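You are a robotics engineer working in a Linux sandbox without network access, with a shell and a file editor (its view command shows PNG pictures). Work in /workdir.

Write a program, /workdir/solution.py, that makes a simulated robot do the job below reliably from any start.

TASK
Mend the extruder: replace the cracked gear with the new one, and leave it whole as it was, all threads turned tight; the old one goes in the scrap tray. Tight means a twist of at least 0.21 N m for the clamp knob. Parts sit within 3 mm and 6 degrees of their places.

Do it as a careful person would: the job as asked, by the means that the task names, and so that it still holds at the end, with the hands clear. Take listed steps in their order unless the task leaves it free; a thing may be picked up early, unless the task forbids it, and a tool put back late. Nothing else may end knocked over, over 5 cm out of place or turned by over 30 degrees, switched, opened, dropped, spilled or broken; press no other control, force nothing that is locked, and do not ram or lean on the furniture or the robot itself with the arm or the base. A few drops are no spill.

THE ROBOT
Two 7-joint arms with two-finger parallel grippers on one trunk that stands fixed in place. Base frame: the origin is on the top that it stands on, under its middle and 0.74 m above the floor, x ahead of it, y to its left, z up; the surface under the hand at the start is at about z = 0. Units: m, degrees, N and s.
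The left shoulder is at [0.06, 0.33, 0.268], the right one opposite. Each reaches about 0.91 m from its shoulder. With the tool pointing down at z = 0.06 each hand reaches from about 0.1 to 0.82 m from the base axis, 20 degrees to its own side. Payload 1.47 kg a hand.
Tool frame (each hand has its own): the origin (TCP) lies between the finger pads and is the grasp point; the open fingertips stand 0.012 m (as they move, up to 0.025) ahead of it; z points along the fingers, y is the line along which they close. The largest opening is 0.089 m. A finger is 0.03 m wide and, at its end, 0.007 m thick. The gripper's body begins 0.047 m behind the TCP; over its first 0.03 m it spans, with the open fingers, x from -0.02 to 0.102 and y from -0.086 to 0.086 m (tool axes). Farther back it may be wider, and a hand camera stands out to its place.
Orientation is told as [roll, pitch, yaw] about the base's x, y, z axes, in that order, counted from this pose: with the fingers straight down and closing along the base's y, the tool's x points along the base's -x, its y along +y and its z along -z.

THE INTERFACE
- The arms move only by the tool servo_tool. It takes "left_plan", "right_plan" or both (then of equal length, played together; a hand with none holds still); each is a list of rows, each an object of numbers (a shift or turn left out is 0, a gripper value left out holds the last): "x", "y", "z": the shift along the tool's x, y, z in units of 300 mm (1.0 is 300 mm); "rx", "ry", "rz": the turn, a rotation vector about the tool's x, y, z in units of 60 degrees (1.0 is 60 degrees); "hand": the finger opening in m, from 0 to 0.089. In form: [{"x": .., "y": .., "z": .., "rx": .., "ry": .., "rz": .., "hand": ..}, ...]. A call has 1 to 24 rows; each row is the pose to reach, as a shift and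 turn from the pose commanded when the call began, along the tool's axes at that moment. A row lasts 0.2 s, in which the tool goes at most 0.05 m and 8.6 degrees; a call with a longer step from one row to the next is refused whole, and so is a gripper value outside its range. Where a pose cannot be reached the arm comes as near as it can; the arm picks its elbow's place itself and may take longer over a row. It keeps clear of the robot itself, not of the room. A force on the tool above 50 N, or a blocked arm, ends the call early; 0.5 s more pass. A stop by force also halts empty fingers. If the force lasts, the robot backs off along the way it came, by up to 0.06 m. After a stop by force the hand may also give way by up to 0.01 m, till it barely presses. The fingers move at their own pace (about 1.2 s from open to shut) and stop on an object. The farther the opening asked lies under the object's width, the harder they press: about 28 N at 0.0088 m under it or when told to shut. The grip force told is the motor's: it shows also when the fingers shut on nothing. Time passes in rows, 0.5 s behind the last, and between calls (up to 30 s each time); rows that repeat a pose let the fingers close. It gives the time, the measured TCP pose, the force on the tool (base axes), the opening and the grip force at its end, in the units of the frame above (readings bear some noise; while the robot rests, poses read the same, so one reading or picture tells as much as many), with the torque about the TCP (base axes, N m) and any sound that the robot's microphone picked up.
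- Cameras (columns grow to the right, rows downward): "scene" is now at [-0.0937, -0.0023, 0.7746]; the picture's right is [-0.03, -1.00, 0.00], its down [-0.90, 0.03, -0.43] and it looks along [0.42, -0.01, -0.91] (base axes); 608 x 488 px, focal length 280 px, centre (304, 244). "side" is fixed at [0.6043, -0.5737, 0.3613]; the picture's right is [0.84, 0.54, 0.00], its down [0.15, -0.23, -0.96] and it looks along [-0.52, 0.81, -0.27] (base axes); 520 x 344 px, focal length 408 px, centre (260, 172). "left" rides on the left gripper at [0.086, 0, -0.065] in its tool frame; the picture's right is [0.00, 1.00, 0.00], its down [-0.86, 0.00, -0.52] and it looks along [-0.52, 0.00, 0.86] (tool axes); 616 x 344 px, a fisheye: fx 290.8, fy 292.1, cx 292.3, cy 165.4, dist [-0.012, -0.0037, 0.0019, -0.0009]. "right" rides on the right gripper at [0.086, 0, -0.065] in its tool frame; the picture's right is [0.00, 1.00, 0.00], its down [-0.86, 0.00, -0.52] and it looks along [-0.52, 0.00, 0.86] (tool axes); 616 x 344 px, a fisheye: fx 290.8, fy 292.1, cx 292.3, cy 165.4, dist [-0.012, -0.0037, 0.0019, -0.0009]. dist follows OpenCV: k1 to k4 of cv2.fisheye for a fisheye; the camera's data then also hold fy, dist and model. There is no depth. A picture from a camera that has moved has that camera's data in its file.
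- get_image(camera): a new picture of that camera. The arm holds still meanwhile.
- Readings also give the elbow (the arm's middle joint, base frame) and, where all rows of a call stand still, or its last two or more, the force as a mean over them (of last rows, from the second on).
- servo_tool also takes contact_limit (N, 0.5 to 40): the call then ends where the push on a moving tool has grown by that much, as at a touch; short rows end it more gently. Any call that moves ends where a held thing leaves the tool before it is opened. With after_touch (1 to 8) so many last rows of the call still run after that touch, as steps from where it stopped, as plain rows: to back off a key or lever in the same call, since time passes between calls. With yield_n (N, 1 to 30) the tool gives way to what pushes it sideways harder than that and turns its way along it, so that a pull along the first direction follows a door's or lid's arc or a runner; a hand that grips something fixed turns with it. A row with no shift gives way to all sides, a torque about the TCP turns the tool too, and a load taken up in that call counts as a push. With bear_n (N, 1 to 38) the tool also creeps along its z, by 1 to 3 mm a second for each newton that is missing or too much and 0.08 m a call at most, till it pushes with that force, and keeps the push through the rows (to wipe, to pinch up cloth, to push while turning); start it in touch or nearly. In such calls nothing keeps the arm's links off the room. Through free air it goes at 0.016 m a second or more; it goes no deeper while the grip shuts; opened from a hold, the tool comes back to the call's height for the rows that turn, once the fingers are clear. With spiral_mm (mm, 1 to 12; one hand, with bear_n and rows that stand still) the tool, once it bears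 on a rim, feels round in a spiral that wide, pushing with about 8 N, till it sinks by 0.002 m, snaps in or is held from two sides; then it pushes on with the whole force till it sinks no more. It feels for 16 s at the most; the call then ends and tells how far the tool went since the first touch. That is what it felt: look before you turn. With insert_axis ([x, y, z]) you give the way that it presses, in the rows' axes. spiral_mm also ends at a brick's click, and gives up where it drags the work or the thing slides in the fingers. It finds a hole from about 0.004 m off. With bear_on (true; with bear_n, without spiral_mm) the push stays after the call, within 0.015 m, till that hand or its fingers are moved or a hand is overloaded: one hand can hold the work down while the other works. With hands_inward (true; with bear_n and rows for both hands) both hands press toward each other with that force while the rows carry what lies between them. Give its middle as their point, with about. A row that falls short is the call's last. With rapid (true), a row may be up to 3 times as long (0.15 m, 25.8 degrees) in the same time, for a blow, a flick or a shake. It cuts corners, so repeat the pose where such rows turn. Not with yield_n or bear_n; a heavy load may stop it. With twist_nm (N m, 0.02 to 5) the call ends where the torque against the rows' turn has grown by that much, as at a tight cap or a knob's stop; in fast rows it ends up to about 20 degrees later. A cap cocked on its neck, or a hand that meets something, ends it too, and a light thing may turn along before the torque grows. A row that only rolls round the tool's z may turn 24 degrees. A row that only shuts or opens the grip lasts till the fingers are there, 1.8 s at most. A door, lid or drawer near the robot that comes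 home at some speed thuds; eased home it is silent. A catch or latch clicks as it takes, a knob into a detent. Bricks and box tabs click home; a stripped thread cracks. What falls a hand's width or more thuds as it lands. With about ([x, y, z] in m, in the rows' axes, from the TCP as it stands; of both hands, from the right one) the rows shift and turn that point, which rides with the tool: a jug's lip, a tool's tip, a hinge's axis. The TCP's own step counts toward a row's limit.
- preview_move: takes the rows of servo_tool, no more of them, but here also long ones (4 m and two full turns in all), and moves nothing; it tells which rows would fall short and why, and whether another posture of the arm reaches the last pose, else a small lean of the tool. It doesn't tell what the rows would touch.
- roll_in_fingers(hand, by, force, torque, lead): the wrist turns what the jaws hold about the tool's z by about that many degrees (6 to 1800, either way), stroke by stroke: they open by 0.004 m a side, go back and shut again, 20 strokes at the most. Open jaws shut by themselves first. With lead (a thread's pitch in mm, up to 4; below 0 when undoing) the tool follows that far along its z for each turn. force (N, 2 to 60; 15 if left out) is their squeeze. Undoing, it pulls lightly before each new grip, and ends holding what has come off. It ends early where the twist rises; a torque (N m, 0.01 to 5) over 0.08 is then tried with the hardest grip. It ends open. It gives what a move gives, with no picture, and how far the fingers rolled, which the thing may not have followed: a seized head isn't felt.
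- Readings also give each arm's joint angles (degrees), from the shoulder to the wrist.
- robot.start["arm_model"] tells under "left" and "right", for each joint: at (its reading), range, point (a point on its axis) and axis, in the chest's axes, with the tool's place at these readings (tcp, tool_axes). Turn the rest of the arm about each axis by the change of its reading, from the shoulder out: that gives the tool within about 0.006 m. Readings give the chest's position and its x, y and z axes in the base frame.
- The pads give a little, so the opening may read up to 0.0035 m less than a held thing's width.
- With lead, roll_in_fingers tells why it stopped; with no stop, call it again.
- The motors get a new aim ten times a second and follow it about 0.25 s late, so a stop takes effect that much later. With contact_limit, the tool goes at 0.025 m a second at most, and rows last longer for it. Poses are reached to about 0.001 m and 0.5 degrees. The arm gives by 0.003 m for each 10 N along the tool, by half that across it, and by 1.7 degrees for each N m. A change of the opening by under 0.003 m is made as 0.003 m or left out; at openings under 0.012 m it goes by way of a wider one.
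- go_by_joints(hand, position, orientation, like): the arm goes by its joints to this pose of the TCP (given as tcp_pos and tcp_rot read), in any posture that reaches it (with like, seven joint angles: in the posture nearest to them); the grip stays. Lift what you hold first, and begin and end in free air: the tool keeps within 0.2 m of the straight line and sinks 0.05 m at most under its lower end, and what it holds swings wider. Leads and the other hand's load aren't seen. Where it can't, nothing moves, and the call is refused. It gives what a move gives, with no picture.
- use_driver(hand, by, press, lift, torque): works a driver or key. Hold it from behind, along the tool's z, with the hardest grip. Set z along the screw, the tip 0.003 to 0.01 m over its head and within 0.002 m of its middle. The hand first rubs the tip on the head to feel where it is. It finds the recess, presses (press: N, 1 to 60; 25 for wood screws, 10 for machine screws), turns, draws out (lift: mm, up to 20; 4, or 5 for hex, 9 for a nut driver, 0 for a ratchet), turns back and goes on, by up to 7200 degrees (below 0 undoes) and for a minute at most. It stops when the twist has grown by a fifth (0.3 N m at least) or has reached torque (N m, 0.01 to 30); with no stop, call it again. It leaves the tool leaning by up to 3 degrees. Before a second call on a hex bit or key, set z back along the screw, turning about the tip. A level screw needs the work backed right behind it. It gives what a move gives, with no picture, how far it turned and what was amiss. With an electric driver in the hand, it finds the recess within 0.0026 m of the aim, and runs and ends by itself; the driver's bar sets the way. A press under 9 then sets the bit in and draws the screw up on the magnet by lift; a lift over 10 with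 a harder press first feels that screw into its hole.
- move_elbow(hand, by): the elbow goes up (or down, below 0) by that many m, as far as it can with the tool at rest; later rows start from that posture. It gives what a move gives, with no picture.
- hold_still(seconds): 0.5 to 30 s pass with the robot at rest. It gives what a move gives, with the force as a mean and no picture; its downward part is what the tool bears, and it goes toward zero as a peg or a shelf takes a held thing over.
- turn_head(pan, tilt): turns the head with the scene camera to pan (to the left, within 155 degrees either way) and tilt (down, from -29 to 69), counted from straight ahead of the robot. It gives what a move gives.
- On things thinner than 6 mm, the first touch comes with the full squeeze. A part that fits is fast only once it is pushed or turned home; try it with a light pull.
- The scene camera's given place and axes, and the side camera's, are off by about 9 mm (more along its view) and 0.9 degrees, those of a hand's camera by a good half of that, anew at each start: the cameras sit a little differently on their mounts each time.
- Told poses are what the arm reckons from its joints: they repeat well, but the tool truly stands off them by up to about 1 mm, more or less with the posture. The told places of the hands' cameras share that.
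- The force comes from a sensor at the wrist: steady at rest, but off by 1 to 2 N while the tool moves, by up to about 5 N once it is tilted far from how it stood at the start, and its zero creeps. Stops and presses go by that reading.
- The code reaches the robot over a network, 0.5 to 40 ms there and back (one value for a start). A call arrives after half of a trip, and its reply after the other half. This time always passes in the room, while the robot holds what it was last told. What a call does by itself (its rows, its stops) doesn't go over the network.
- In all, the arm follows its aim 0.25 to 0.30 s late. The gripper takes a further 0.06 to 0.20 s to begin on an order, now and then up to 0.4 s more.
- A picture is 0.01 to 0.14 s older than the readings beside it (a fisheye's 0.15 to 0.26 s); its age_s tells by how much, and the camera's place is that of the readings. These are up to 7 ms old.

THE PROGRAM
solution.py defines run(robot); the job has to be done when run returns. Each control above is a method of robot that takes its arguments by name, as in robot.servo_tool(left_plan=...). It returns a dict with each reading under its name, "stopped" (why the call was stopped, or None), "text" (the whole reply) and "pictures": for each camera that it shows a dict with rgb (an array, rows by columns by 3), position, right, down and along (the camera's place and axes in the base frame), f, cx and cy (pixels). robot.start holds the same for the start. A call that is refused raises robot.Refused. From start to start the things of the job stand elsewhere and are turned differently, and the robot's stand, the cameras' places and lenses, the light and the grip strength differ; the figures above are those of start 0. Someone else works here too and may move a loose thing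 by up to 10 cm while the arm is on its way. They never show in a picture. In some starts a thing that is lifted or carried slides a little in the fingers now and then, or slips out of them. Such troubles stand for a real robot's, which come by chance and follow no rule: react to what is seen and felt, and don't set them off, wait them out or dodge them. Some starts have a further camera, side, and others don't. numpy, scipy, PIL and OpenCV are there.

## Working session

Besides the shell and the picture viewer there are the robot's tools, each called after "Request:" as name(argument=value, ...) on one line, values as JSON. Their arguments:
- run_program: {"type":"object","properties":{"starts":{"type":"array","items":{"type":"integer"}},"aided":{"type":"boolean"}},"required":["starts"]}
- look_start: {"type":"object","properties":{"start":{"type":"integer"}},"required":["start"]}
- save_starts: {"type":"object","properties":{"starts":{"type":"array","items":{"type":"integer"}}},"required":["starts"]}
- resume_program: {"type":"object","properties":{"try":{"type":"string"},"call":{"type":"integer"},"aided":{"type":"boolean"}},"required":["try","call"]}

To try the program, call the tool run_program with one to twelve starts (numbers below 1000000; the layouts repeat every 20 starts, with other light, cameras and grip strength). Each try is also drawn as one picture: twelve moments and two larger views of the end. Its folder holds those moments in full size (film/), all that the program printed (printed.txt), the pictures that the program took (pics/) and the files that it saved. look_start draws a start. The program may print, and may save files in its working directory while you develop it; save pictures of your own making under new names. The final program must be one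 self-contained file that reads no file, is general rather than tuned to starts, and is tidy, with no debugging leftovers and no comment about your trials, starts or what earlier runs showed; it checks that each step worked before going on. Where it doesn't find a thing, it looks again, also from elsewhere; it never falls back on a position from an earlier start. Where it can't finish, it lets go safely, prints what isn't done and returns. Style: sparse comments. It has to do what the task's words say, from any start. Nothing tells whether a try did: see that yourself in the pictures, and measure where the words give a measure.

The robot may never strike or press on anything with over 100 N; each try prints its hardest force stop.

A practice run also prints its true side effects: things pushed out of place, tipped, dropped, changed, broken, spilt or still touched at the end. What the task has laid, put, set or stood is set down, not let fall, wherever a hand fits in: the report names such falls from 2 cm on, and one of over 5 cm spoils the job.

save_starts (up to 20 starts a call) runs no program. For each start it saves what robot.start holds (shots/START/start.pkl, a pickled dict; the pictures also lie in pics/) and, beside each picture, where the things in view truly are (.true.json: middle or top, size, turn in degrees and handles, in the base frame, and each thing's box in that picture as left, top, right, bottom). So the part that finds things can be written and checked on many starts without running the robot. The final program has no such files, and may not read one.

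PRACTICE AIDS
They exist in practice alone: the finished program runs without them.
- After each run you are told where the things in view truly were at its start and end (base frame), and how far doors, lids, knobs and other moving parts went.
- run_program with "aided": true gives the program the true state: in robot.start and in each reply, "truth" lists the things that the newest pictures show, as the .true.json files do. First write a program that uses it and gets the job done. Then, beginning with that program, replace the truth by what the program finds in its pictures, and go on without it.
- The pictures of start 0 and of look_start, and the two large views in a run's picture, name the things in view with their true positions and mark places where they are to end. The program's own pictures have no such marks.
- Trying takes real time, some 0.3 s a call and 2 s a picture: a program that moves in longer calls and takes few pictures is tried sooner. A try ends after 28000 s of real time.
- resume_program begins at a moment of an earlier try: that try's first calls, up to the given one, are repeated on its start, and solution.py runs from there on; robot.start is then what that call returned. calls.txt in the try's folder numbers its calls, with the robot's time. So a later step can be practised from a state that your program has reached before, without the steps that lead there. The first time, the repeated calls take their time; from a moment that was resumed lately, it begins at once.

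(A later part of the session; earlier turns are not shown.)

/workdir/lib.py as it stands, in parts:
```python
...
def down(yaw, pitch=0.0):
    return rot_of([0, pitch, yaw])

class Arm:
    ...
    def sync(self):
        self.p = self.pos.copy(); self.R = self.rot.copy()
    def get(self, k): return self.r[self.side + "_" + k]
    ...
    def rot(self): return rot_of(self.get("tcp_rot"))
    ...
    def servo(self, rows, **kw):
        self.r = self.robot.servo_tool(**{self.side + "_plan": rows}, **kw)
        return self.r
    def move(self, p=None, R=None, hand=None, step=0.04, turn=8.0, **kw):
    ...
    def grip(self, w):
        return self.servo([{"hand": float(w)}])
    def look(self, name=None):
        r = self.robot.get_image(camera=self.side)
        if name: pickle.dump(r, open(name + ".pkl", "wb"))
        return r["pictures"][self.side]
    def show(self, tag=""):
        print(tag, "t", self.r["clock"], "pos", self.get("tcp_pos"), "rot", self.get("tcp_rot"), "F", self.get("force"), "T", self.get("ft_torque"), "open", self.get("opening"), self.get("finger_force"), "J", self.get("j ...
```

View /workdir/v/a.png

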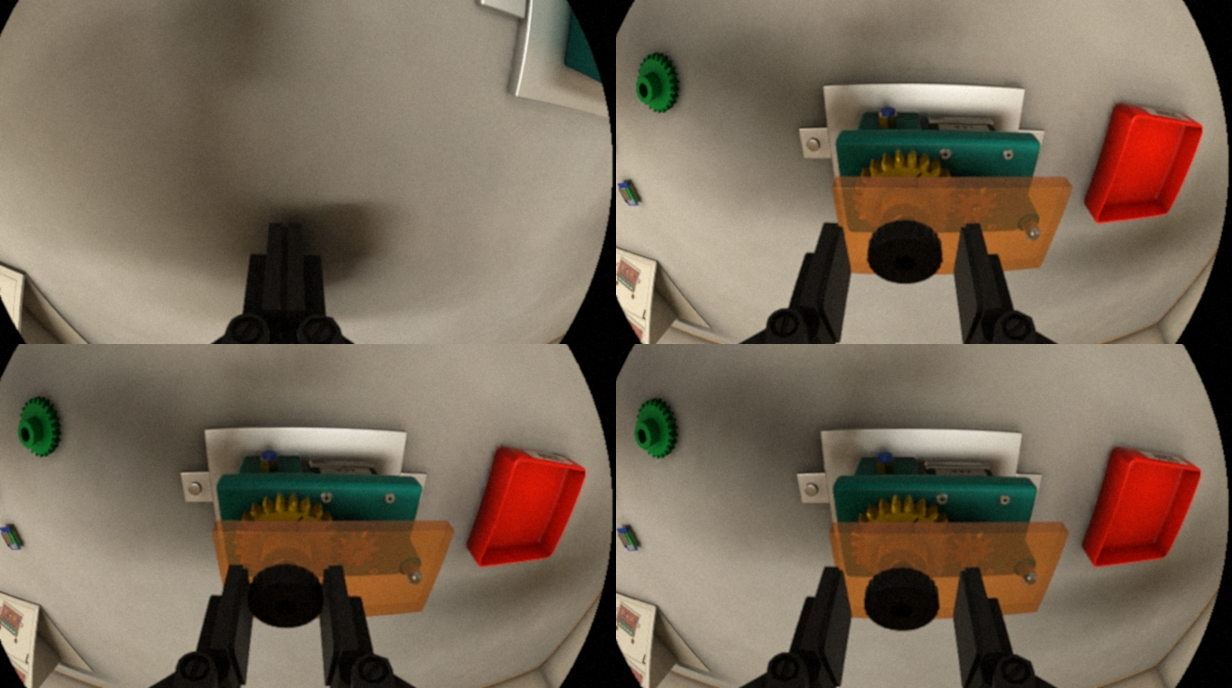

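```bash
cd /workdir; cat >> lib.py <<'EOF'

    def go(self, p=None, R=None, hand=None, tol=0.0003, **kw):
        p = self.p.copy() if p is None else np.array(p, float); R = self.R if R is None else R
        self.move(p, R, hand, **kw)
        for _ in range(4):
            e = np.linalg.norm(self.pos - p); w = np.degrees(Rot.from_matrix(self.rot.T @ R).magnitude())
            if e < tol and w < 0.25: break
            self.sync(); self.move(p, R)
        self.sync()

def truth(robot, *names):
    t = robot.get_image(camera="side")["truth"]
    for o in t:
        if any(n in o["name"] for n in names): print("   TRUE", o["name"], o.get("centre"), o.get("yaw"), o.get("tilt"), o.get("foot_top_z"))

def brief(r):
    print("   ", [l for l in r["text"].splitlines() if not l.startswith(("left", "right", "chest", "head"))])
EOF
cat > t.py <<'EOF'

def run(robot):
    a = Arm(robot, "right")
    k = np.array([0.27, 0.018, 0.099])
    for i in range(6):
        a.r = robot.roll_in_fingers(hand="right", by=-720, force=20, lead=-1.0); brief(a.r); a.show(); a.sync()
        truth(robot, "knob")
        if a.get("opening") < 0.033: break
    a.look("k1")
    a.move(a.p + [0, 0, 0.03], step=0.005); a.show(); a.look("k2")
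    truth(robot, "knob")
    a.move([0.40, -0.05, 0.16], down(0))
    a.move([0.40, -0.05, 0.04])
    a.move([0.40, -0.05, 0.02], step=0.002, contact_limit=3); a.show("down")
    a.grip(0.045); a.move(a.p + [0, 0, 0.13])
    truth(robot, "knob")
    a.go([k[0], k[1], 0.135], down(0)); a.show(); a.look("k3")
    a.go([k[0]+0.045, k[1]+0.02, 0.14], down(0, 31)); a.show(); a.look("k4")
EOF
cat lib.py t.py > solution.py
```

```text
(no output)
```

Request:
resume_program(try="003_start0", call=43, aided=true)

```text
start 0: the program ran to its end; ended at 250 s after 28 calls; force stops 0; side effects: none; picture: runs/004_start0/film.png
truly, at the start (base frame, m): new gear middle [0.21, -0.185, 0.012], turned 141.0 degrees; gear guard middle [0.27, 0.039, 0.088], turned -90.0 degrees; clamp knob middle [0.27, 0.018, 0.099], turned -90.0 degrees; cracked gear middle [0.27, 0.018, 0.072], turned -82.0 degrees; scrap top [0.28, 0.23, 0.004], turned -90.0 degrees; scrap tray middle [0.28, 0.23, 0.014], turned -90.0 degrees; wireless module middle [0.325, -0.31, 0.007], turned -84.0 degrees; stepper driver middle [0.26, -0.315, 0.012], turned 90.0 degrees; stepper driver middle [0.32, -0.375, 0.012], turned -78.0 degrees; stepper driver middle [0.2, -0.315, 0.012], turned 0.0 degrees; stepper driver middle [0.26, -0.375, 0.012], turned -98.0 degrees
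truly, at the end (base frame, m): new gear middle [0.21, -0.185, 0.012], turned 141.0 degrees; gear guard middle [0.27, 0.039, 0.088], turned -90.0 degrees; clamp knob middle [0.401, -0.049, 0.007], turned -90.0 degrees; cracked gear middle [0.27, 0.018, 0.072], turned -82.0 degrees; scrap top [0.28, 0.23, 0.004], turned -90.0 degrees; scrap tray middle [0.28, 0.23, 0.014], turned -90.0 degrees; wireless module middle [0.325, -0.31, 0.007], turned -84.0 degrees; stepper driver middle [0.26, -0.315, 0.012], turned 90.0 degrees; stepper driver middle [0.2, -0.315, 0.012], turned 0.0 degrees; stepper driver middle [0.32, -0.375, 0.012], turned -78.0 degrees; stepper driver middle [0.26, -0.375, 0.012], turned -98.0 degrees; stepper driver middle [0.2, -0.375, 0.012], turned -90.0 degrees
    ['clock: 137.9', 'fingers rolled: -720.0', 'strokes: 5']
 t 137.9 pos [0.2701, 0.0181, 0.1233] rot [0.3, 0.3, 0.2] F [-0.4, 0.3, 0.5] T [-0.04, -0.09, -0.01] open 0.0449 0.0 J [40.4, -3.2, 18.2, 139.2, 2.1, 43.8, -123.1] stop None
   TRUE clamp knob [0.27, 0.018, 0.103] -89.0 0 [0.096, 0.11]
    ['clock: 200.3', 'fingers rolled: -720.0', 'strokes: 5']
 t 200.3 pos [0.2698, 0.0179, 0.1266] rot [0.0, 0.5, 0.3] F [-0.3, 0.2, 0.7] T [-0.03, -0.07, 0.0] open 0.0449 0.1 J [36.0, -3.5, 22.7, 138.6, 2.4, 44.9, -123.4] stop None
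   TRUE clamp knob [0.27, 0.018, 0.105] -89.0 0 [0.098, 0.112]
    ['clock: 232.0', 'fingers rolled: -390.0', 'strokes: 3', 'stopped: it has come off its thread and is still held']
 t 232.0 pos [0.2696, 0.0174, 0.1335] rot [-0.2, 0.3, 30.1] F [-0.3, -0.1, 0.4] T [0.02, -0.07, -0.01] open 0.03 27.8 J [36.3, -4.3, 22.5, 138.2, 2.3, 46.2, -153.0] stop it has come off its thread and is still held
   TRUE clamp knob [0.27, 0.017, 0.112] -60.0 1 [0.105, 0.119]
 t 233.8 pos [0.2699, 0.0172, 0.1631] rot [-0.2, 0.3, 30.1] F [-0.1, 0.1, 0.8] T [0.0, -0.04, 0.0] open 0.03 27.7 J [36.4, -7.6, 22.1, 135.9, 3.6, 51.6, -154.1] stop None
   TRUE clamp knob [0.27, 0.017, 0.142] -60.0 1 [0.134, 0.149]
STOP stopped in row 8 (right hand): the force on the tool changed by as much as was asked; the commanded pose now lies on the row's line, as far along as the tool got
down t 238.7 pos [0.4006, -0.0491, 0.0288] rot [0.0, 0.0, 0.1] F [-0.2, 0.0, 1.1] T [0.01, -0.07, 0.0] open 0.03 27.6 J [26.7, 16.1, 12.4, 134.9, -7.0, 29.6, -135.5] stop stopped in row 8 (right hand): the force on the tool changed by as much as was asked; the commanded pose now lies on the row's line, as far along as the tool got
   TRUE clamp knob [0.401, -0.049, 0.007] -90.0 0 [0.0, 0.014]
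 t 245.6 pos [0.2707, 0.0175, 0.1345] rot [0.0, 0.0, -0.4] F [0.1, 0.1, 0.7] T [-0.01, -0.02, 0.0] open 0.0449 0.0 J [33.5, -4.7, 25.2, 138.4, 2.7, 45.9, -122.9] stop None
 t 250.1 pos [0.3155, 0.0386, 0.14] rot [0.1, 31.1, 0.1] F [-1.9, 0.7, 0.0] T [-0.1, -0.28, 0.04] open 0.0449 0.1 J [26.7, 19.5, 19.8, 109.0, 16.2, 75.2, -140.6] stop None
```

```bash
cd /workdir; cat > mont.py <<'EOF'
import cv2,glob,sys,numpy as np
# usage: mont.py glob scale ncols [x0 y0 x1 y1] [slice]
fs=sorted(glob.glob(sys.argv[1])); s=float(sys.argv[2]); nc=int(sys.argv[3])
rest=sys.argv[4:]
if rest and ':' in rest[-1]: fs=eval('fs['+rest.pop()+']')
print([f.split('/')[-1] for f in fs])
ims=[]
for f in fs:
    im=cv2.imread(f)
    if rest: x0,y0,x1,y1=map(int,rest); im=im[y0:y1,x0:x1]
    im=cv2.resize(im,None,fx=s,fy=s,interpolation=cv2.INTER_CUBIC)
    cv2.putText(im,f.split('/')[-1][:-4],(3,14),0,0.5,(255,255,0),1); ims.append(im)
while len(ims)%nc: ims.append(ims[0]*0)
cv2.imwrite('v/a.png',np.vstack([np.hstack(ims[i:i+nc]) for i in range(0,len(ims),nc)]))
EOF
python3 mont.py 'runs/004_start0/pics/*right.png' 2.5 2 150 40 470 300 -4: ; tail -5 runs/004_start0/calls.txt
```

```text
['062_right.png', '064_right.png', '078_right.png', '084_right.png']
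67 247.8 s servo_tool
68 248.6 s servo_tool
69 249.3 s servo_tool
70 250.1 s servo_tool
71 250.1 s get_image
```

View /workdir/v/a.png

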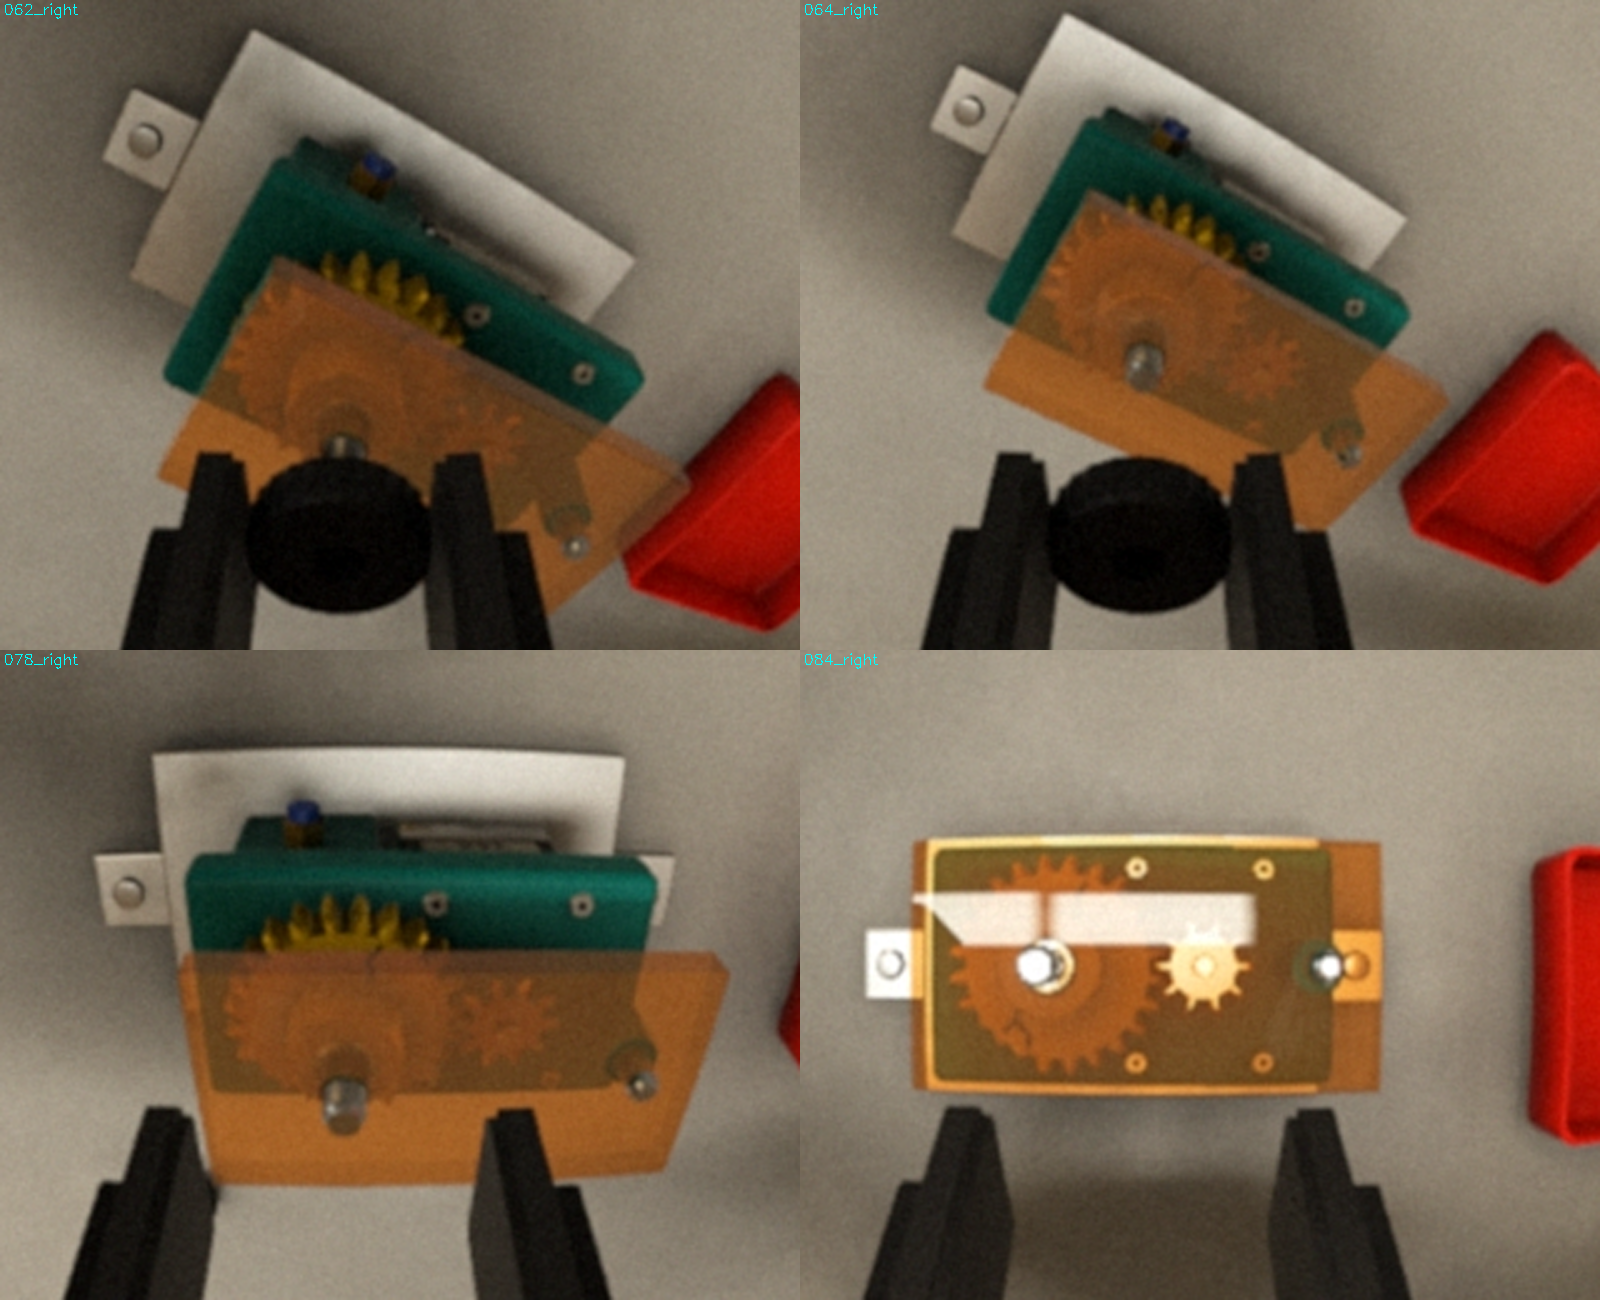

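```bash
cd /workdir; cat > t.py <<'EOF'

def run(robot):
    a = Arm(robot, "right")
    k = np.array([0.27, 0.018, 0.099])
    a.move([0.27, 0.039, 0.16], down(-90), hand=0.07); a.show(); a.look()
    for i in range(4):
        a.sync(); a.move([0.27, 0.039, 0.16], down(-90)); a.show("corr")
    a.move([0.27, 0.039, 0.104], step=0.01); a.show(); a.look()
    a.grip(0.045); a.show("grip"); a.look()
    a.move(a.p + [0, 0, 0.03], step=0.003, contact_limit=15); a.show("lift"); a.look()
    truth(robot, "guard")
    a.move([0.40, 0.06, 0.16])
    a.move([0.40, 0.06, 0.04])
    a.move([0.40, 0.06, 0.015], step=0.002, contact_limit=3); a.show("down"); a.look()
    a.grip(0.07); a.move(a.p + [0, 0, 0.13])
    truth(robot, "guard")
    a.move([0.40+0.045, 0.06, 0.08], down(0, 31)); a.show(); a.look()
    a.move([0.40+0.045, 0.06, 0.16], down(0, 31))
    a.move([k[0]+0.04, k[1]+0.02, 0.125], down(0, 31), hand=0.089); a.show(); a.look()
    a.move([k[0], k[1], 0.15], down(0), hand=0.04); a.show(); a.look()
    a.move([k[0], k[1], 0.098], step=0.01); a.show(); a.look()
    a.grip(0.015); a.show("grip"); a.look()
    a.move(a.p + [0, 0, 0.045], step=0.003, contact_limit=30); a.show("lift"); a.look()
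    truth(robot, "cracked")
    a.move([0.28, 0.23, 0.15])
    a.move([0.28, 0.23, 0.06])
    a.move([0.28, 0.23, 0.03], step=0.002, contact_limit=3); a.show("down"); a.look()
    a.grip(0.04); a.move(a.p + [0, 0, 0.13])
    truth(robot, "cracked")
    a.move([k[0]+0.04, k[1]+0.02, 0.15], down(0, 31), hand=0.089)
    a.move([k[0]+0.04, k[1]+0.02, 0.12], down(0, 31)); a.show(); a.look()
    a.move([k[0], k[1], 0.15], down(0))
    a.move([k[0], k[1], 0.125], down(0)); a.show(); a.look()
EOF
cat lib.py t.py > solution.py
```

```text
(no output)
```

Request:
resume_program(try="004_start0", call=71, aided=true)

```text
start 0: the program ran to its end; ended at 297 s after 47 calls; force stops 0; side effects: none; picture: runs/005_start0/film.png
truly, at the start (base frame, m): new gear middle [0.21, -0.185, 0.012], turned 141.0 degrees; gear guard middle [0.27, 0.039, 0.088], turned -90.0 degrees; clamp knob middle [0.27, 0.018, 0.099], turned -90.0 degrees; cracked gear middle [0.27, 0.018, 0.072], turned -82.0 degrees; scrap top [0.28, 0.23, 0.004], turned -90.0 degrees; scrap tray middle [0.28, 0.23, 0.014], turned -90.0 degrees; wireless module middle [0.325, -0.31, 0.007], turned -84.0 degrees; stepper driver middle [0.26, -0.315, 0.012], turned 90.0 degrees; stepper driver middle [0.32, -0.375, 0.012], turned -78.0 degrees; stepper driver middle [0.2, -0.315, 0.012], turned 0.0 degrees; stepper driver middle [0.26, -0.375, 0.012], turned -98.0 degrees
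truly, at the end (base frame, m): new gear middle [0.21, -0.185, 0.012], turned 141.0 degrees; gear guard middle [0.4, 0.06, 0.004], turned -91.0 degrees; clamp knob middle [0.401, -0.049, 0.007], turned -90.0 degrees; cracked gear middle [0.281, 0.207, 0.016], turned -81.0 degrees; scrap top [0.279, 0.229, 0.004], turned -89.0 degrees; scrap tray middle [0.279, 0.229, 0.014], turned -89.0 degrees
; the commanded pose now lies on the row's line, as far along as the tool got
down t 268.1 pos [0.3999, 0.0598, 0.023] rot [0.0, 0.1, -90.2] F [-0.4, 0.1, 0.8] T [-0.01, -0.04, 0.0] open 0.0519 16.7 J [33.8, 28.1, 15.4, 117.6, -12.3, 35.8, -32.4] stop stopped in row 11 (right hand): the force on the tool changed by as much as was asked; the commanded pose now lies on the row's line, as far along as the tool got
   TRUE gear guard [0.4, 0.06, 0.004] -91.0 0 [0.0, 0.008]
 t 273.8 pos [0.4454, 0.06, 0.0804] rot [-0.1, 31.3, 0.2] F [-2.1, 0.5, -0.1] T [-0.06, -0.28, 0.03] open 0.0698 0.1 J [15.5, 49.9, 32.9, 76.8, -3.8, 82.6, -135.5] stop None
 t 276.2 pos [0.31, 0.0368, 0.1242] rot [0.1, 30.9, -0.1] F [-1.8, 0.6, 0.0] T [-0.07, -0.26, 0.03] open 0.0889 0.0 J [8.9, 23.6, 40.2, 111.8, 8.5, 70.6, -134.9] stop None
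 t 277.8 pos [0.2703, 0.0179, 0.15] rot [-0.2, 0.1, -0.1] F [-0.1, -0.1, 0.7] T [0.03, -0.04, 0.0] open 0.0398 0.1 J [12.1, -8.3, 46.0, 136.9, 7.9, 49.3, -127.2] stop None
 t 279.6 pos [0.2696, 0.0175, 0.0981] rot [-0.2, 0.3, 0.0] F [-0.3, 0.0, 0.4] T [0.01, -0.07, 0.0] open 0.0398 0.0 J [11.6, 0.4, 47.3, 140.3, -0.2, 39.7, -121.0] stop None
grip t 280.9 pos [0.2696, 0.0177, 0.0981] rot [-0.1, 0.2, 0.0] F [-0.2, 0.8, 0.6] T [-0.01, -0.04, 0.0] open 0.0226 21.3 J [11.6, 0.4, 47.3, 140.3, -0.2, 39.7, -121.0] stop None
lift t 284.7 pos [0.2703, 0.0177, 0.1432] rot [-0.2, 0.2, 0.0] F [-0.4, 0.0, 0.3] T [0.01, -0.09, 0.0] open 0.0226 21.2 J [12.6, -7.3, 45.8, 137.5, 7.1, 48.1, -126.7] stop None
   TRUE cracked gear [0.271, 0.018, 0.117] -82.0 0 [0.105, 0.128]
STOP stopped in row 3 (right hand): the force on the tool changed by as much as was asked; the commanded pose now lies on the row's line, as far along as the tool got
down t 289.7 pos [0.278, 0.1842, 0.0635] rot [0.3, 0.0, -0.1] F [-0.1, 0.4, 1.5] T [0.04, -0.07, -0.01] open 0.0226 21.2 J [76.8, 29.0, -10.8, 106.9, 7.6, 44.5, -118.0] stop stopped in row 3 (right hand): the force on the tool changed by as much as was asked; the commanded pose now lies on the row's line, as far along as the tool got
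   TRUE cracked gear [0.281, 0.207, 0.016] -81.0 0 [0.004, 0.027]
 t 294.3 pos [0.293, 0.1833, 0.1232] rot [0.1, 0.1, 0.0] F [-0.3, -0.2, 0.4] T [0.03, -0.08, 0.0] open 0.0885 0.1 J [74.5, 24.4, -10.1, 102.9, 5.4, 53.2, -118.0] stop None
 t 296.6 pos [0.2561, 0.163, 0.1066] rot [0.0, -31.0, 0.2] F [0.7, -2.0, 0.7] T [0.26, 0.13, 0.17] open 0.0885 0.1 J [98.6, 19.4, -22.4, 119.7, -36.3, 41.1, -74.9] stop None
```

```bash
cd /workdir; python3 mont.py 'runs/005_start0/pics/*right.png' 1.6 4 150 40 470 320 -14: ; tail -2 runs/005_start0/calls.txt
```

```text
['088_right.png', '095_right.png', '097_right.png', '099_right.png', '104_right.png', '110_right.png', '113_right.png', '115_right.png', '117_right.png', '119_right.png', '121_right.png', '127_right.png', '133_right.png', '136_right.png']
117 296.6 s servo_tool
118 296.6 s get_image
```

View /workdir/v/a.png

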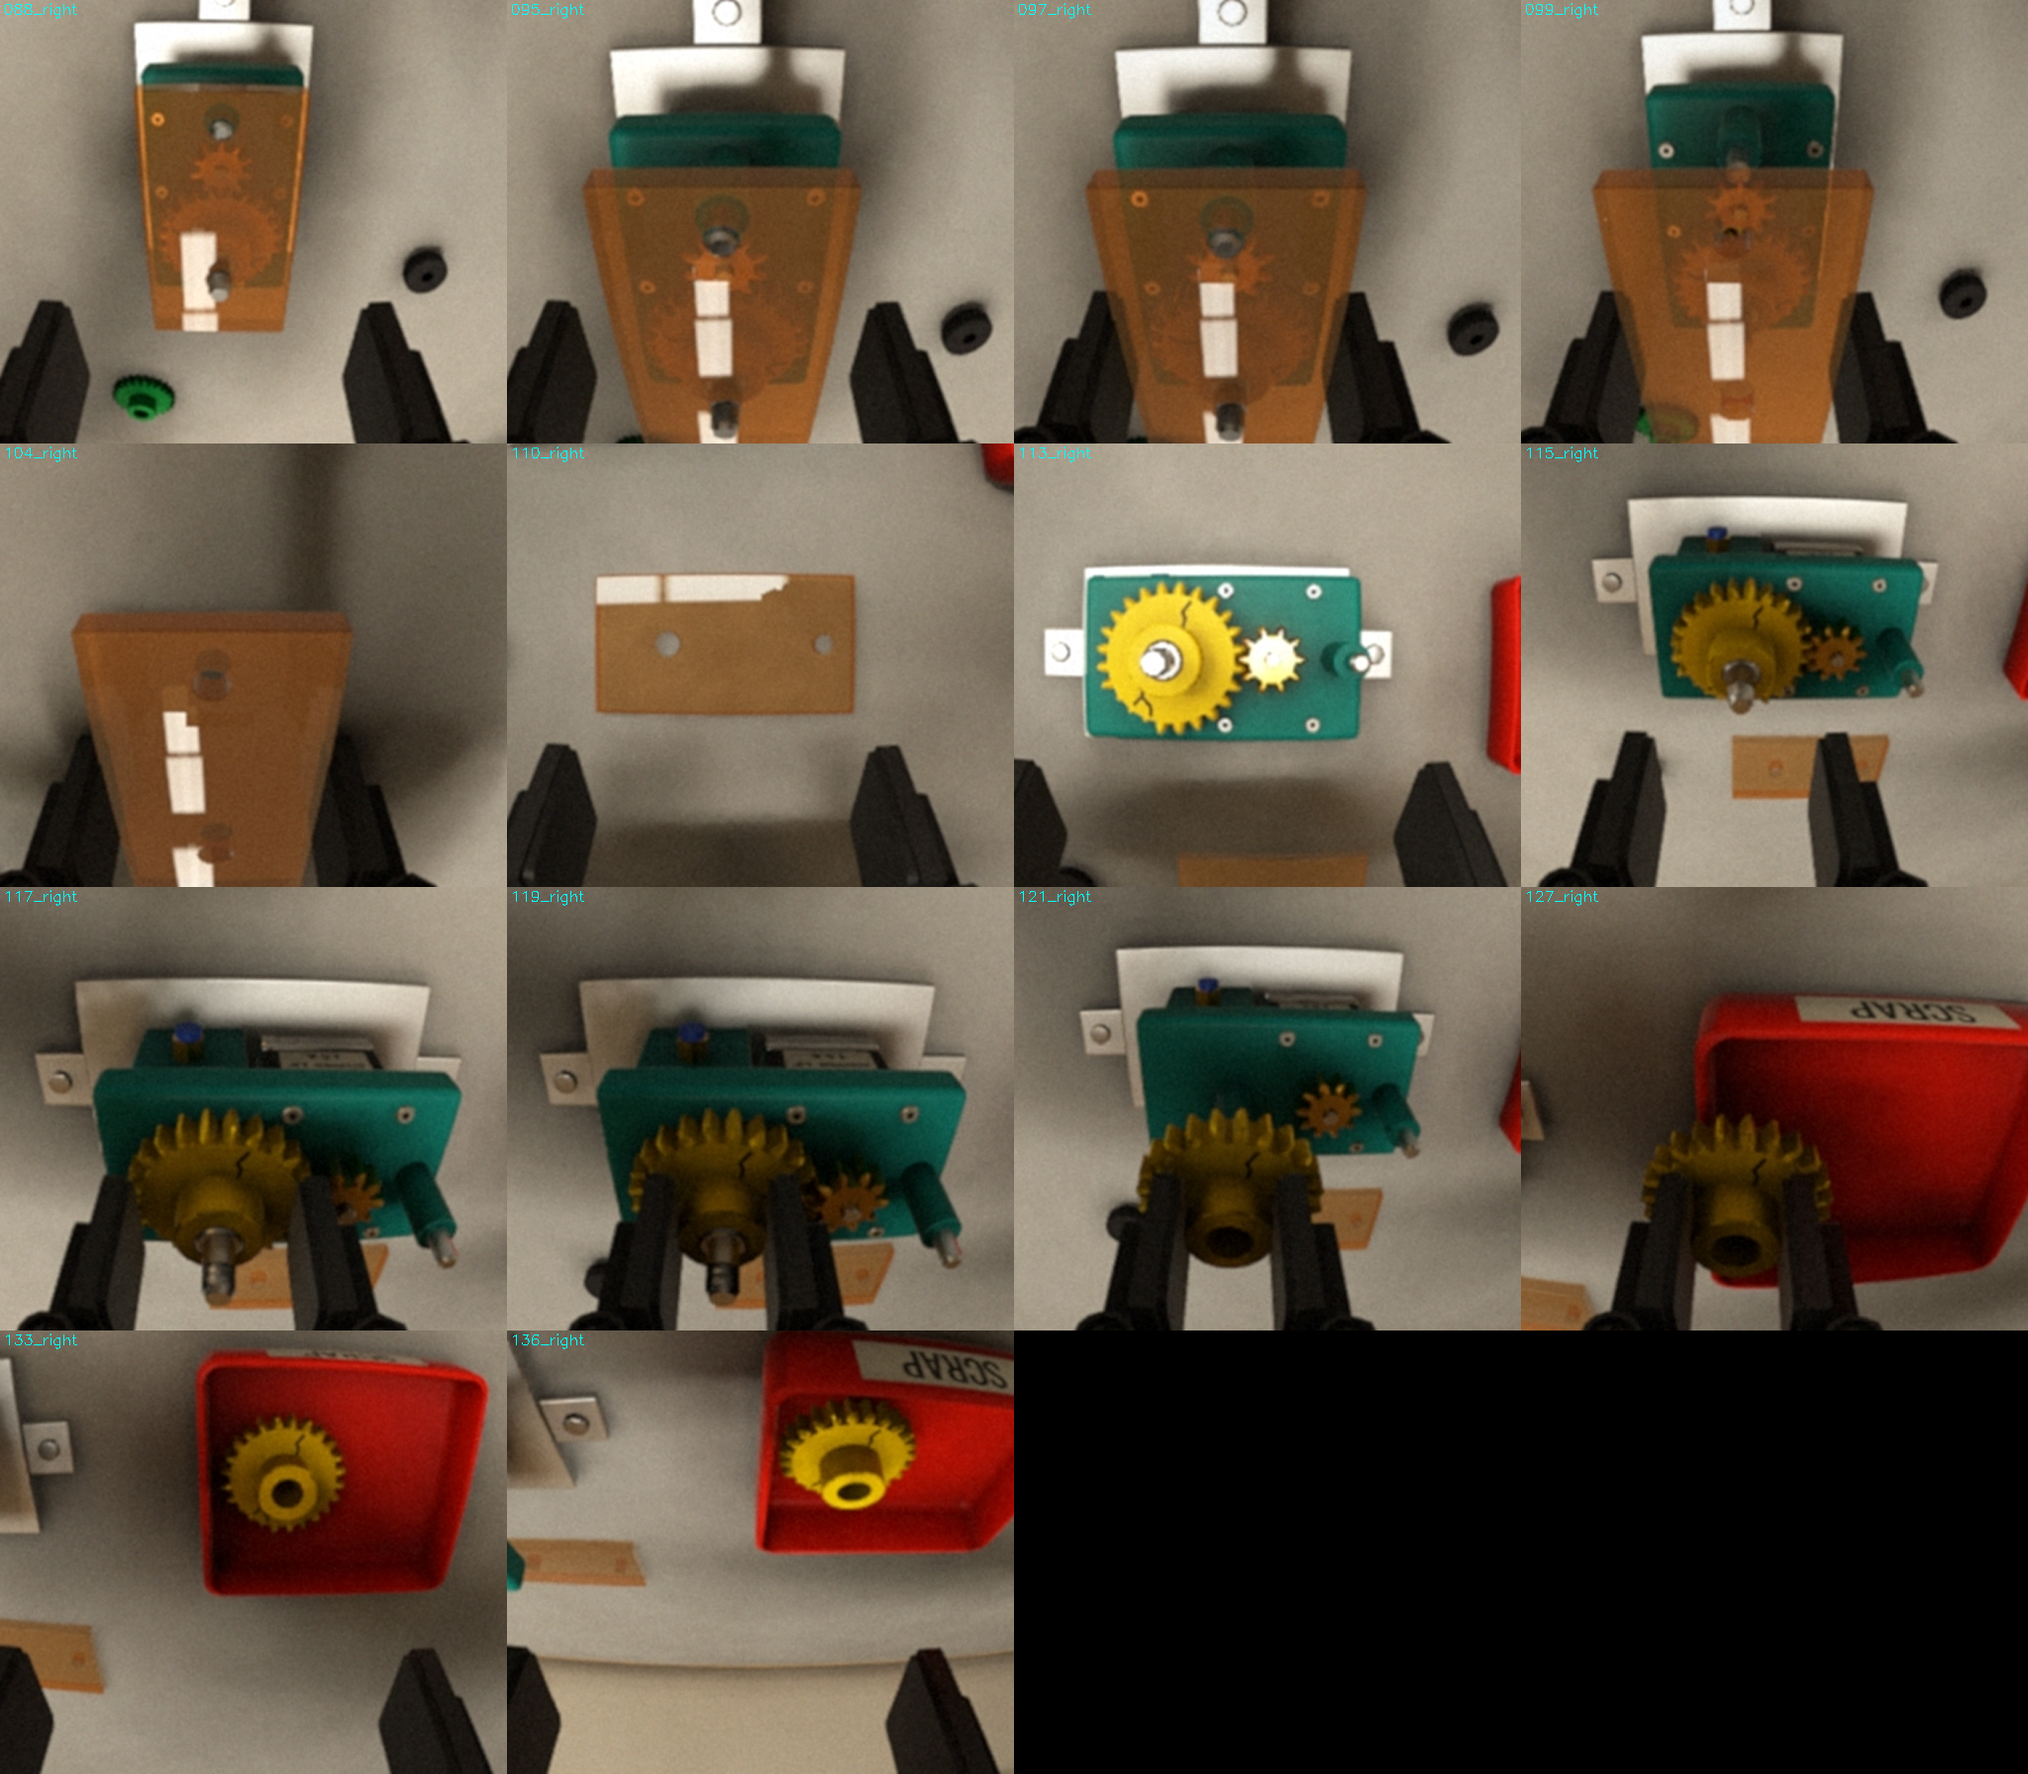

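```bash
cd /workdir; head -14 runs/005_start0/printed.txt | cut -c1-220; sed -n 95,112p runs/005_start0/calls.txt
```

```text
 t 253.1 pos [0.2698, 0.0388, 0.1607] rot [0.2, 0.1, -90.4] F [0.1, 0.0, 0.7] T [0.0, -0.01, 0.0] open 0.0698 0.0 J [34.7, -4.2, 25.5, 133.0, 2.2, 50.6, -30.9] stop None
corr t 253.9 pos [0.2698, 0.0386, 0.1595] rot [-0.4, 0.1, -89.9] F [-0.2, -0.1, 0.6] T [0.02, -0.06, 0.0] open 0.0698 0.0 J [34.7, -3.9, 25.3, 132.9, 2.7, 50.8, -31.9] stop None
corr t 254.6 pos [0.2699, 0.0398, 0.1597] rot [0.1, -0.4, -89.8] F [-0.3, 0.0, 0.7] T [0.01, -0.07, 0.0] open 0.0698 0.0 J [34.7, -3.6, 25.6, 132.4, 1.6, 51.0, -30.9] stop None
corr t 255.4 pos [0.2701, 0.0387, 0.1608] rot [0.2, 0.1, -89.9] F [-0.2, -0.1, 0.6] T [0.03, -0.05, 0.0] open 0.0698 0.1 J [34.7, -4.2, 25.4, 133.0, 2.2, 50.6, -31.5] stop None
corr t 256.1 pos [0.27, 0.0384, 0.1595] rot [0.1, 0.1, -89.8] F [-0.3, -0.1, 0.6] T [0.01, -0.06, 0.0] open 0.0698 0.1 J [34.7, -4.0, 25.4, 133.1, 2.2, 50.4, -31.5] stop None
 t 257.9 pos [0.2701, 0.0392, 0.1034] rot [-0.3, 0.2, -90.3] F [-0.2, 0.1, 0.9] T [-0.01, -0.05, 0.0] open 0.0698 0.0 J [34.6, 2.9, 25.6, 136.5, -1.4, 40.9, -28.4] stop None
grip t 259.9 pos [0.2702, 0.0391, 0.1035] rot [-0.3, 0.2, -90.3] F [-0.2, 0.0, 0.8] T [0.01, -0.07, 0.0] open 0.0519 16.3 J [34.6, 2.8, 25.6, 136.5, -1.4, 40.9, -28.4] stop None
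lift t 262.6 pos [0.2695, 0.0392, 0.1338] rot [-0.3, 0.2, -90.4] F [-0.3, -0.3, 0.1] T [0.06, -0.07, 0.0] open 0.0519 16.3 J [34.5, -1.1, 25.7, 134.8, 1.1, 46.1, -30.2] stop None
   TRUE gear guard [0.269, 0.039, 0.118] -90.0 0 [0.114, 0.122]
STOP stopped in row 11 (right hand): the force on the tool changed by as much as was asked; the commanded pose now lies on the row's line, as far along as the tool got
down t 268.1 pos [0.3999, 0.0598, 0.023] rot [0.0, 0.1, -90.2] F [-0.4, 0.1, 0.8] T [-0.01, -0.04, 0.0] open 0.0519 16.7 J [33.8, 28.1, 15.4, 117.6, -12.3, 35.8, -32.4] stop stopped in row 11 (right hand): the force on t
   TRUE gear guard [0.4, 0.06, 0.004] -91.0 0 [0.0, 0.008]
 t 273.8 pos [0.4454, 0.06, 0.0804] rot [-0.1, 31.3, 0.2] F [-2.1, 0.5, -0.1] T [-0.06, -0.28, 0.03] open 0.0698 0.1 J [15.5, 49.9, 32.9, 76.8, -3.8, 82.6, -135.5] stop None
 t 276.2 pos [0.31, 0.0368, 0.1242] rot [0.1, 30.9, -0.1] F [-1.8, 0.6, 0.0] T [-0.07, -0.26, 0.03] open 0.0889 0.0 J [8.9, 23.6, 40.2, 111.8, 8.5, 70.6, -134.9] stop None
95 276.2 s servo_tool
96 276.2 s get_image
97 277.8 s servo_tool
98 277.8 s get_image
99 279.6 s servo_tool
100 279.6 s get_image
101 280.9 s servo_tool
102 280.9 s get_image
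103 284.7 s servo_tool
104 284.7 s get_image
105 284.8 s get_image
106 287.4 s servo_tool
107 288.6 s servo_tool
108 289.7 s servo_tool
109 289.7 s get_image
110 291.1 s servo_tool
111 292.2 s servo_tool
112 292.2 s get_image
```

View /workdir/runs/005_start0/film.png

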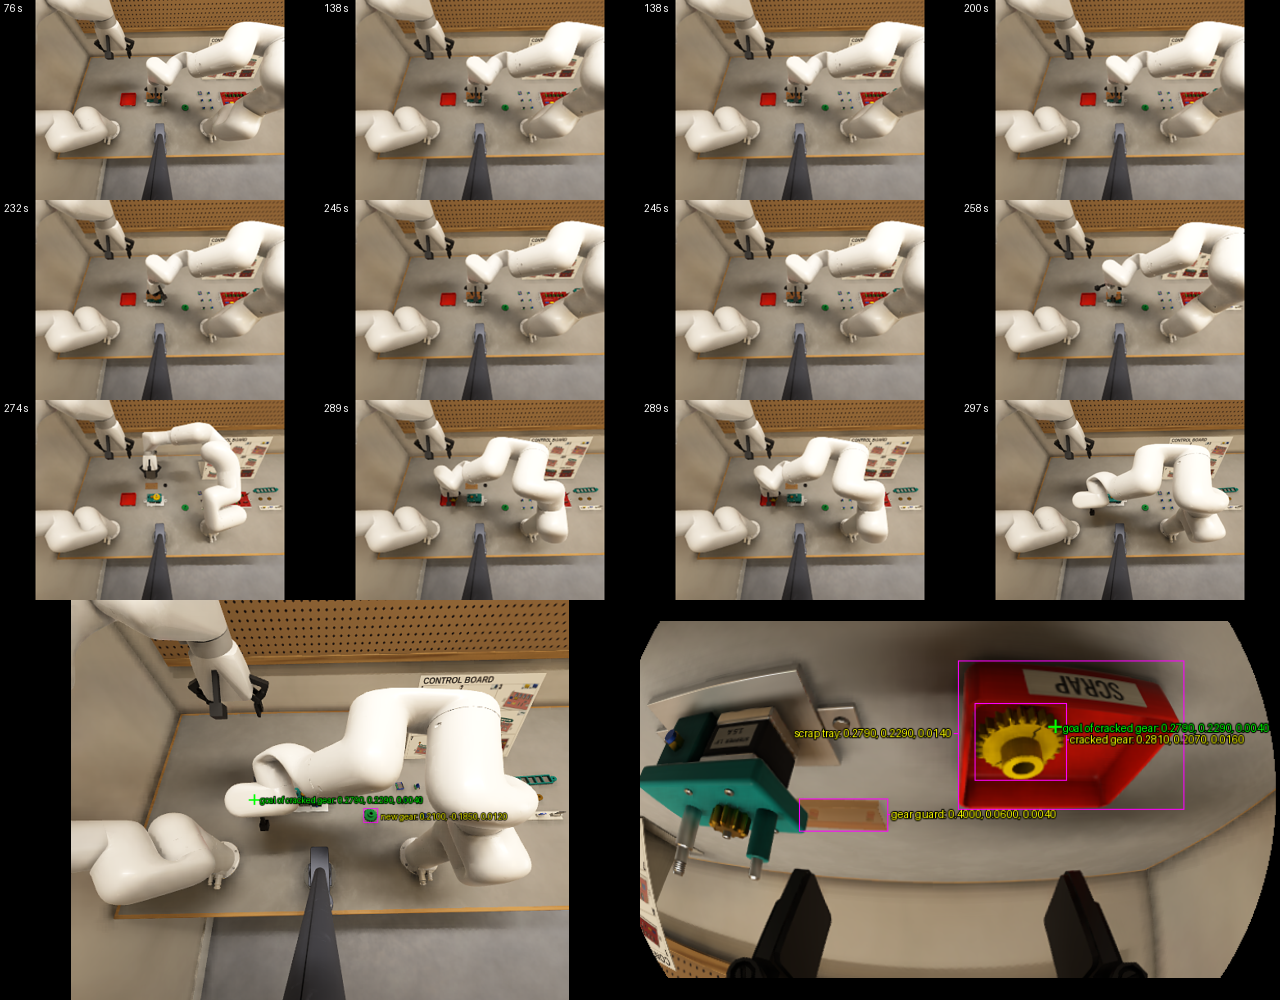

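```bash
cd /workdir; cat > t.py <<'EOF'

def run(robot):
    a = Arm(robot, "right")
    P = np.array([0.27, 0.018, 0.16])
    def err(tag):
        print(tag, a.r["clock"], np.round((a.pos - a.p) * 1000, 1), np.round(Rot.from_matrix(a.rot @ a.R.T).as_rotvec(degrees=True), 1), a.get("joint angles"))
    a.move(P, down(0)); err("first")
    for i in range(3):
        a.move(); err("zero")
    a.servo([{}] * 5); err("zero5")
    a.r = robot.hold_still(seconds=1); err("hold")
    for d in (0.2, 0.2, 0.2, 0.2, 0.2, -0.2, -0.2, -0.2, -0.2, -0.2):
        a.move(a.p + [d / 1000, 0, 0]); err(f"x{d}")
    for d in (1, 1, 1, -1, -1, -1):
        a.move(a.p + [0, d / 1000, 0]); err(f"y{d}")
    for d in (-10, -10, -10, 10, 10, 10):
        a.move(a.p + [0, 0, d / 1000], step=0.002); err(f"z{d}")
    for d in (-30, 30, -30, 30):
        a.move(a.p + [0, 0, d / 1000], step=0.002, contact_limit=5); err(f"zc{d}")
    rows = a.rows([0.28, 0.23, 0.15], down(0), 8)
    print(robot.preview_move(right_plan=rows))
    a.move([0.28, 0.23, 0.15]); brief(a.r); a.show(); print(list(a.r))
    a.sync(); a.move([0.3, -0.1, 0.2])
    b = Arm(robot, "left")
    b.move([0.30, 0.50, 0.35], down(0)); b.show(); brief(b.r)
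    a.move([0.33, 0.28, 0.15]); brief(a.r); a.show()
    robot.get_image(camera="scene")
EOF
cat lib.py t.py > solution.py
```

```text
(no output)
```

Request:
run_program(starts=[0], aided=true)

```text
start 0: the program ran to its end; ended at 48 s after 38 calls; force stops 0; side effects: none; picture: runs/006_start0/film.png
truly, at the start (base frame, m): new gear middle [0.21, -0.185, 0.012], turned 141.0 degrees; gear guard middle [0.27, 0.039, 0.088], turned -90.0 degrees; clamp knob middle [0.27, 0.018, 0.099], turned -90.0 degrees; cracked gear middle [0.27, 0.018, 0.072], turned -82.0 degrees; scrap top [0.28, 0.23, 0.004], turned -90.0 degrees; scrap tray middle [0.28, 0.23, 0.014], turned -90.0 degrees; wireless module middle [0.325, -0.31, 0.007], turned -84.0 degrees; stepper driver middle [0.26, -0.315, 0.012], turned 90.0 degrees; stepper driver middle [0.32, -0.375, 0.012], turned -78.0 degrees; stepper driver middle [0.2, -0.315, 0.012], turned 0.0 degrees; stepper driver middle [0.26, -0.375, 0.012], turned -98.0 degrees
truly, at the end (base frame, m): new gear middle [0.21, -0.185, 0.012], turned 141.0 degrees; gear guard middle [0.27, 0.039, 0.088], turned -90.0 degrees; clamp knob middle [0.27, 0.018, 0.099], turned -90.0 degrees; cracked gear middle [0.27, 0.018, 0.072], turned -82.0 degrees; scrap top [0.28, 0.23, 0.004], turned -90.0 degrees; scrap tray middle [0.28, 0.23, 0.014], turned -90.0 degrees
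': -90.0, 'tilt': 0, 'foot_top_z': [0.084, 0.092]}, {'name': 'clamp knob', 'centre': [0.27, 0.018, 0.099], 'size': [0.03, 0.03, 0.014], 'yaw': -90.0, 'tilt': 0, 'foot_top_z': [0.092, 0.106]}, {'name': 'cracked gear', 'centre': [0.27, 0.018, 0.072], 'size': [0.051, 0.051, 0.023], 'yaw': -82.0, 'tilt': 0, 'foot_top_z': [0.06, 0.083]}, {'name': 'scrap', 'top': [0.28, 0.23, 0.004], 'size': [0.104, 0.094], 'yaw': -90.0}, {'name': 'scrap tray', 'centre': [0.28, 0.23, 0.014], 'size': [0.11, 0.1, 0.028], 'yaw': -90.0, 'tilt': 0, 'foot_top_z': [0.0, 0.028]}, {'name': 'stepper driver', 'centre': [0.26, -0.315, 0.012], 'size': [0.015, 0.02, 0.024], 'yaw': 90.0, 'tilt': 0, 'foot_top_z': [0.0, 0.024]}, {'name': 'wireless module', 'centre': [0.325, -0.31, 0.007], 'size': [0.026, 0.032, 0.014], 'yaw': -84.0, 'tilt': 0, 'foot_top_z': [0.0, 0.014]}, {'name': 'stepper driver', 'centre': [0.2, -0.315, 0.012], 'size': [0.015, 0.02, 0.024], 'yaw': 0.0, 'tilt': 0, 'foot_top_z': [0.0, 0.024]}, {'name': 'stepper driver', 'centre': [0.26, -0.375, 0.012], 'size': [0.015, 0.02, 0.024], 'yaw': -98.0, 'tilt': 0, 'foot_top_z': [0.0, 0.024]}, {'name': 'stepper driver', 'centre': [0.32, -0.375, 0.012], 'size': [0.015, 0.02, 0.024], 'yaw': -78.0, 'tilt': 0, 'foot_top_z': [0.0, 0.024]}, {'name': 'stepper driver', 'centre': [0.2, -0.375, 0.012], 'size': [0.015, 0.02, 0.024], 'yaw': -90.0, 'tilt': 0, 'foot_top_z': [0.0, 0.024]}], 'pictures': {}}
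    ['clock: 46.2']
 t 46.2 pos [0.2774, 0.171, 0.1524] rot [-0.1, 0.0, 0.0] F [0.0, 0.3, 0.3] T [-0.04, -0.01, 0.0] open 0.0889 0.2 J [74.9, 19.0, -9.2, 105.6, 3.5, 55.7, -115.8] stop None
['stopped', 'text', 'clock', 'left_tcp_pos', 'left_tcp_rot', 'left_force', 'left_ft_torque', 'left_opening', 'left_finger_force', 'left_joint angles', 'left_elbow', 'right_tcp_pos', 'right_tcp_rot', 'right_force', 'right_ft_torque', 'right_opening', 'right_finger_force', 'right_joint angles', 'right_elbow', 'right hand out of reach, approached as far as the arm can', "right joints allow a turn about the tool's z of", 'chest position', 'chest axes', 'head pan, tilt', 'truth', 'pictures']
 t 47.7 pos [0.3443, 0.1872, 0.3744] rot [0.0, 0.0, 0.0] F [0.1, 0.1, 0.0] T [-0.01, 0.02, 0.0] open 0.0889 0.1 J [51.9, -32.0, -17.4, 120.6, -9.1, 90.3, -143.0] stop None
    ['clock: 47.7']
    ['clock: 48.5']
 t 48.5 pos [0.2773, 0.1702, 0.1527] rot [0.0, -0.1, 0.0] F [-0.1, 0.0, 0.3] T [-0.01, -0.03, 0.0] open 0.0889 0.2 J [74.8, 18.7, -9.2, 105.9, 3.5, 55.6, -115.9] stop None
```

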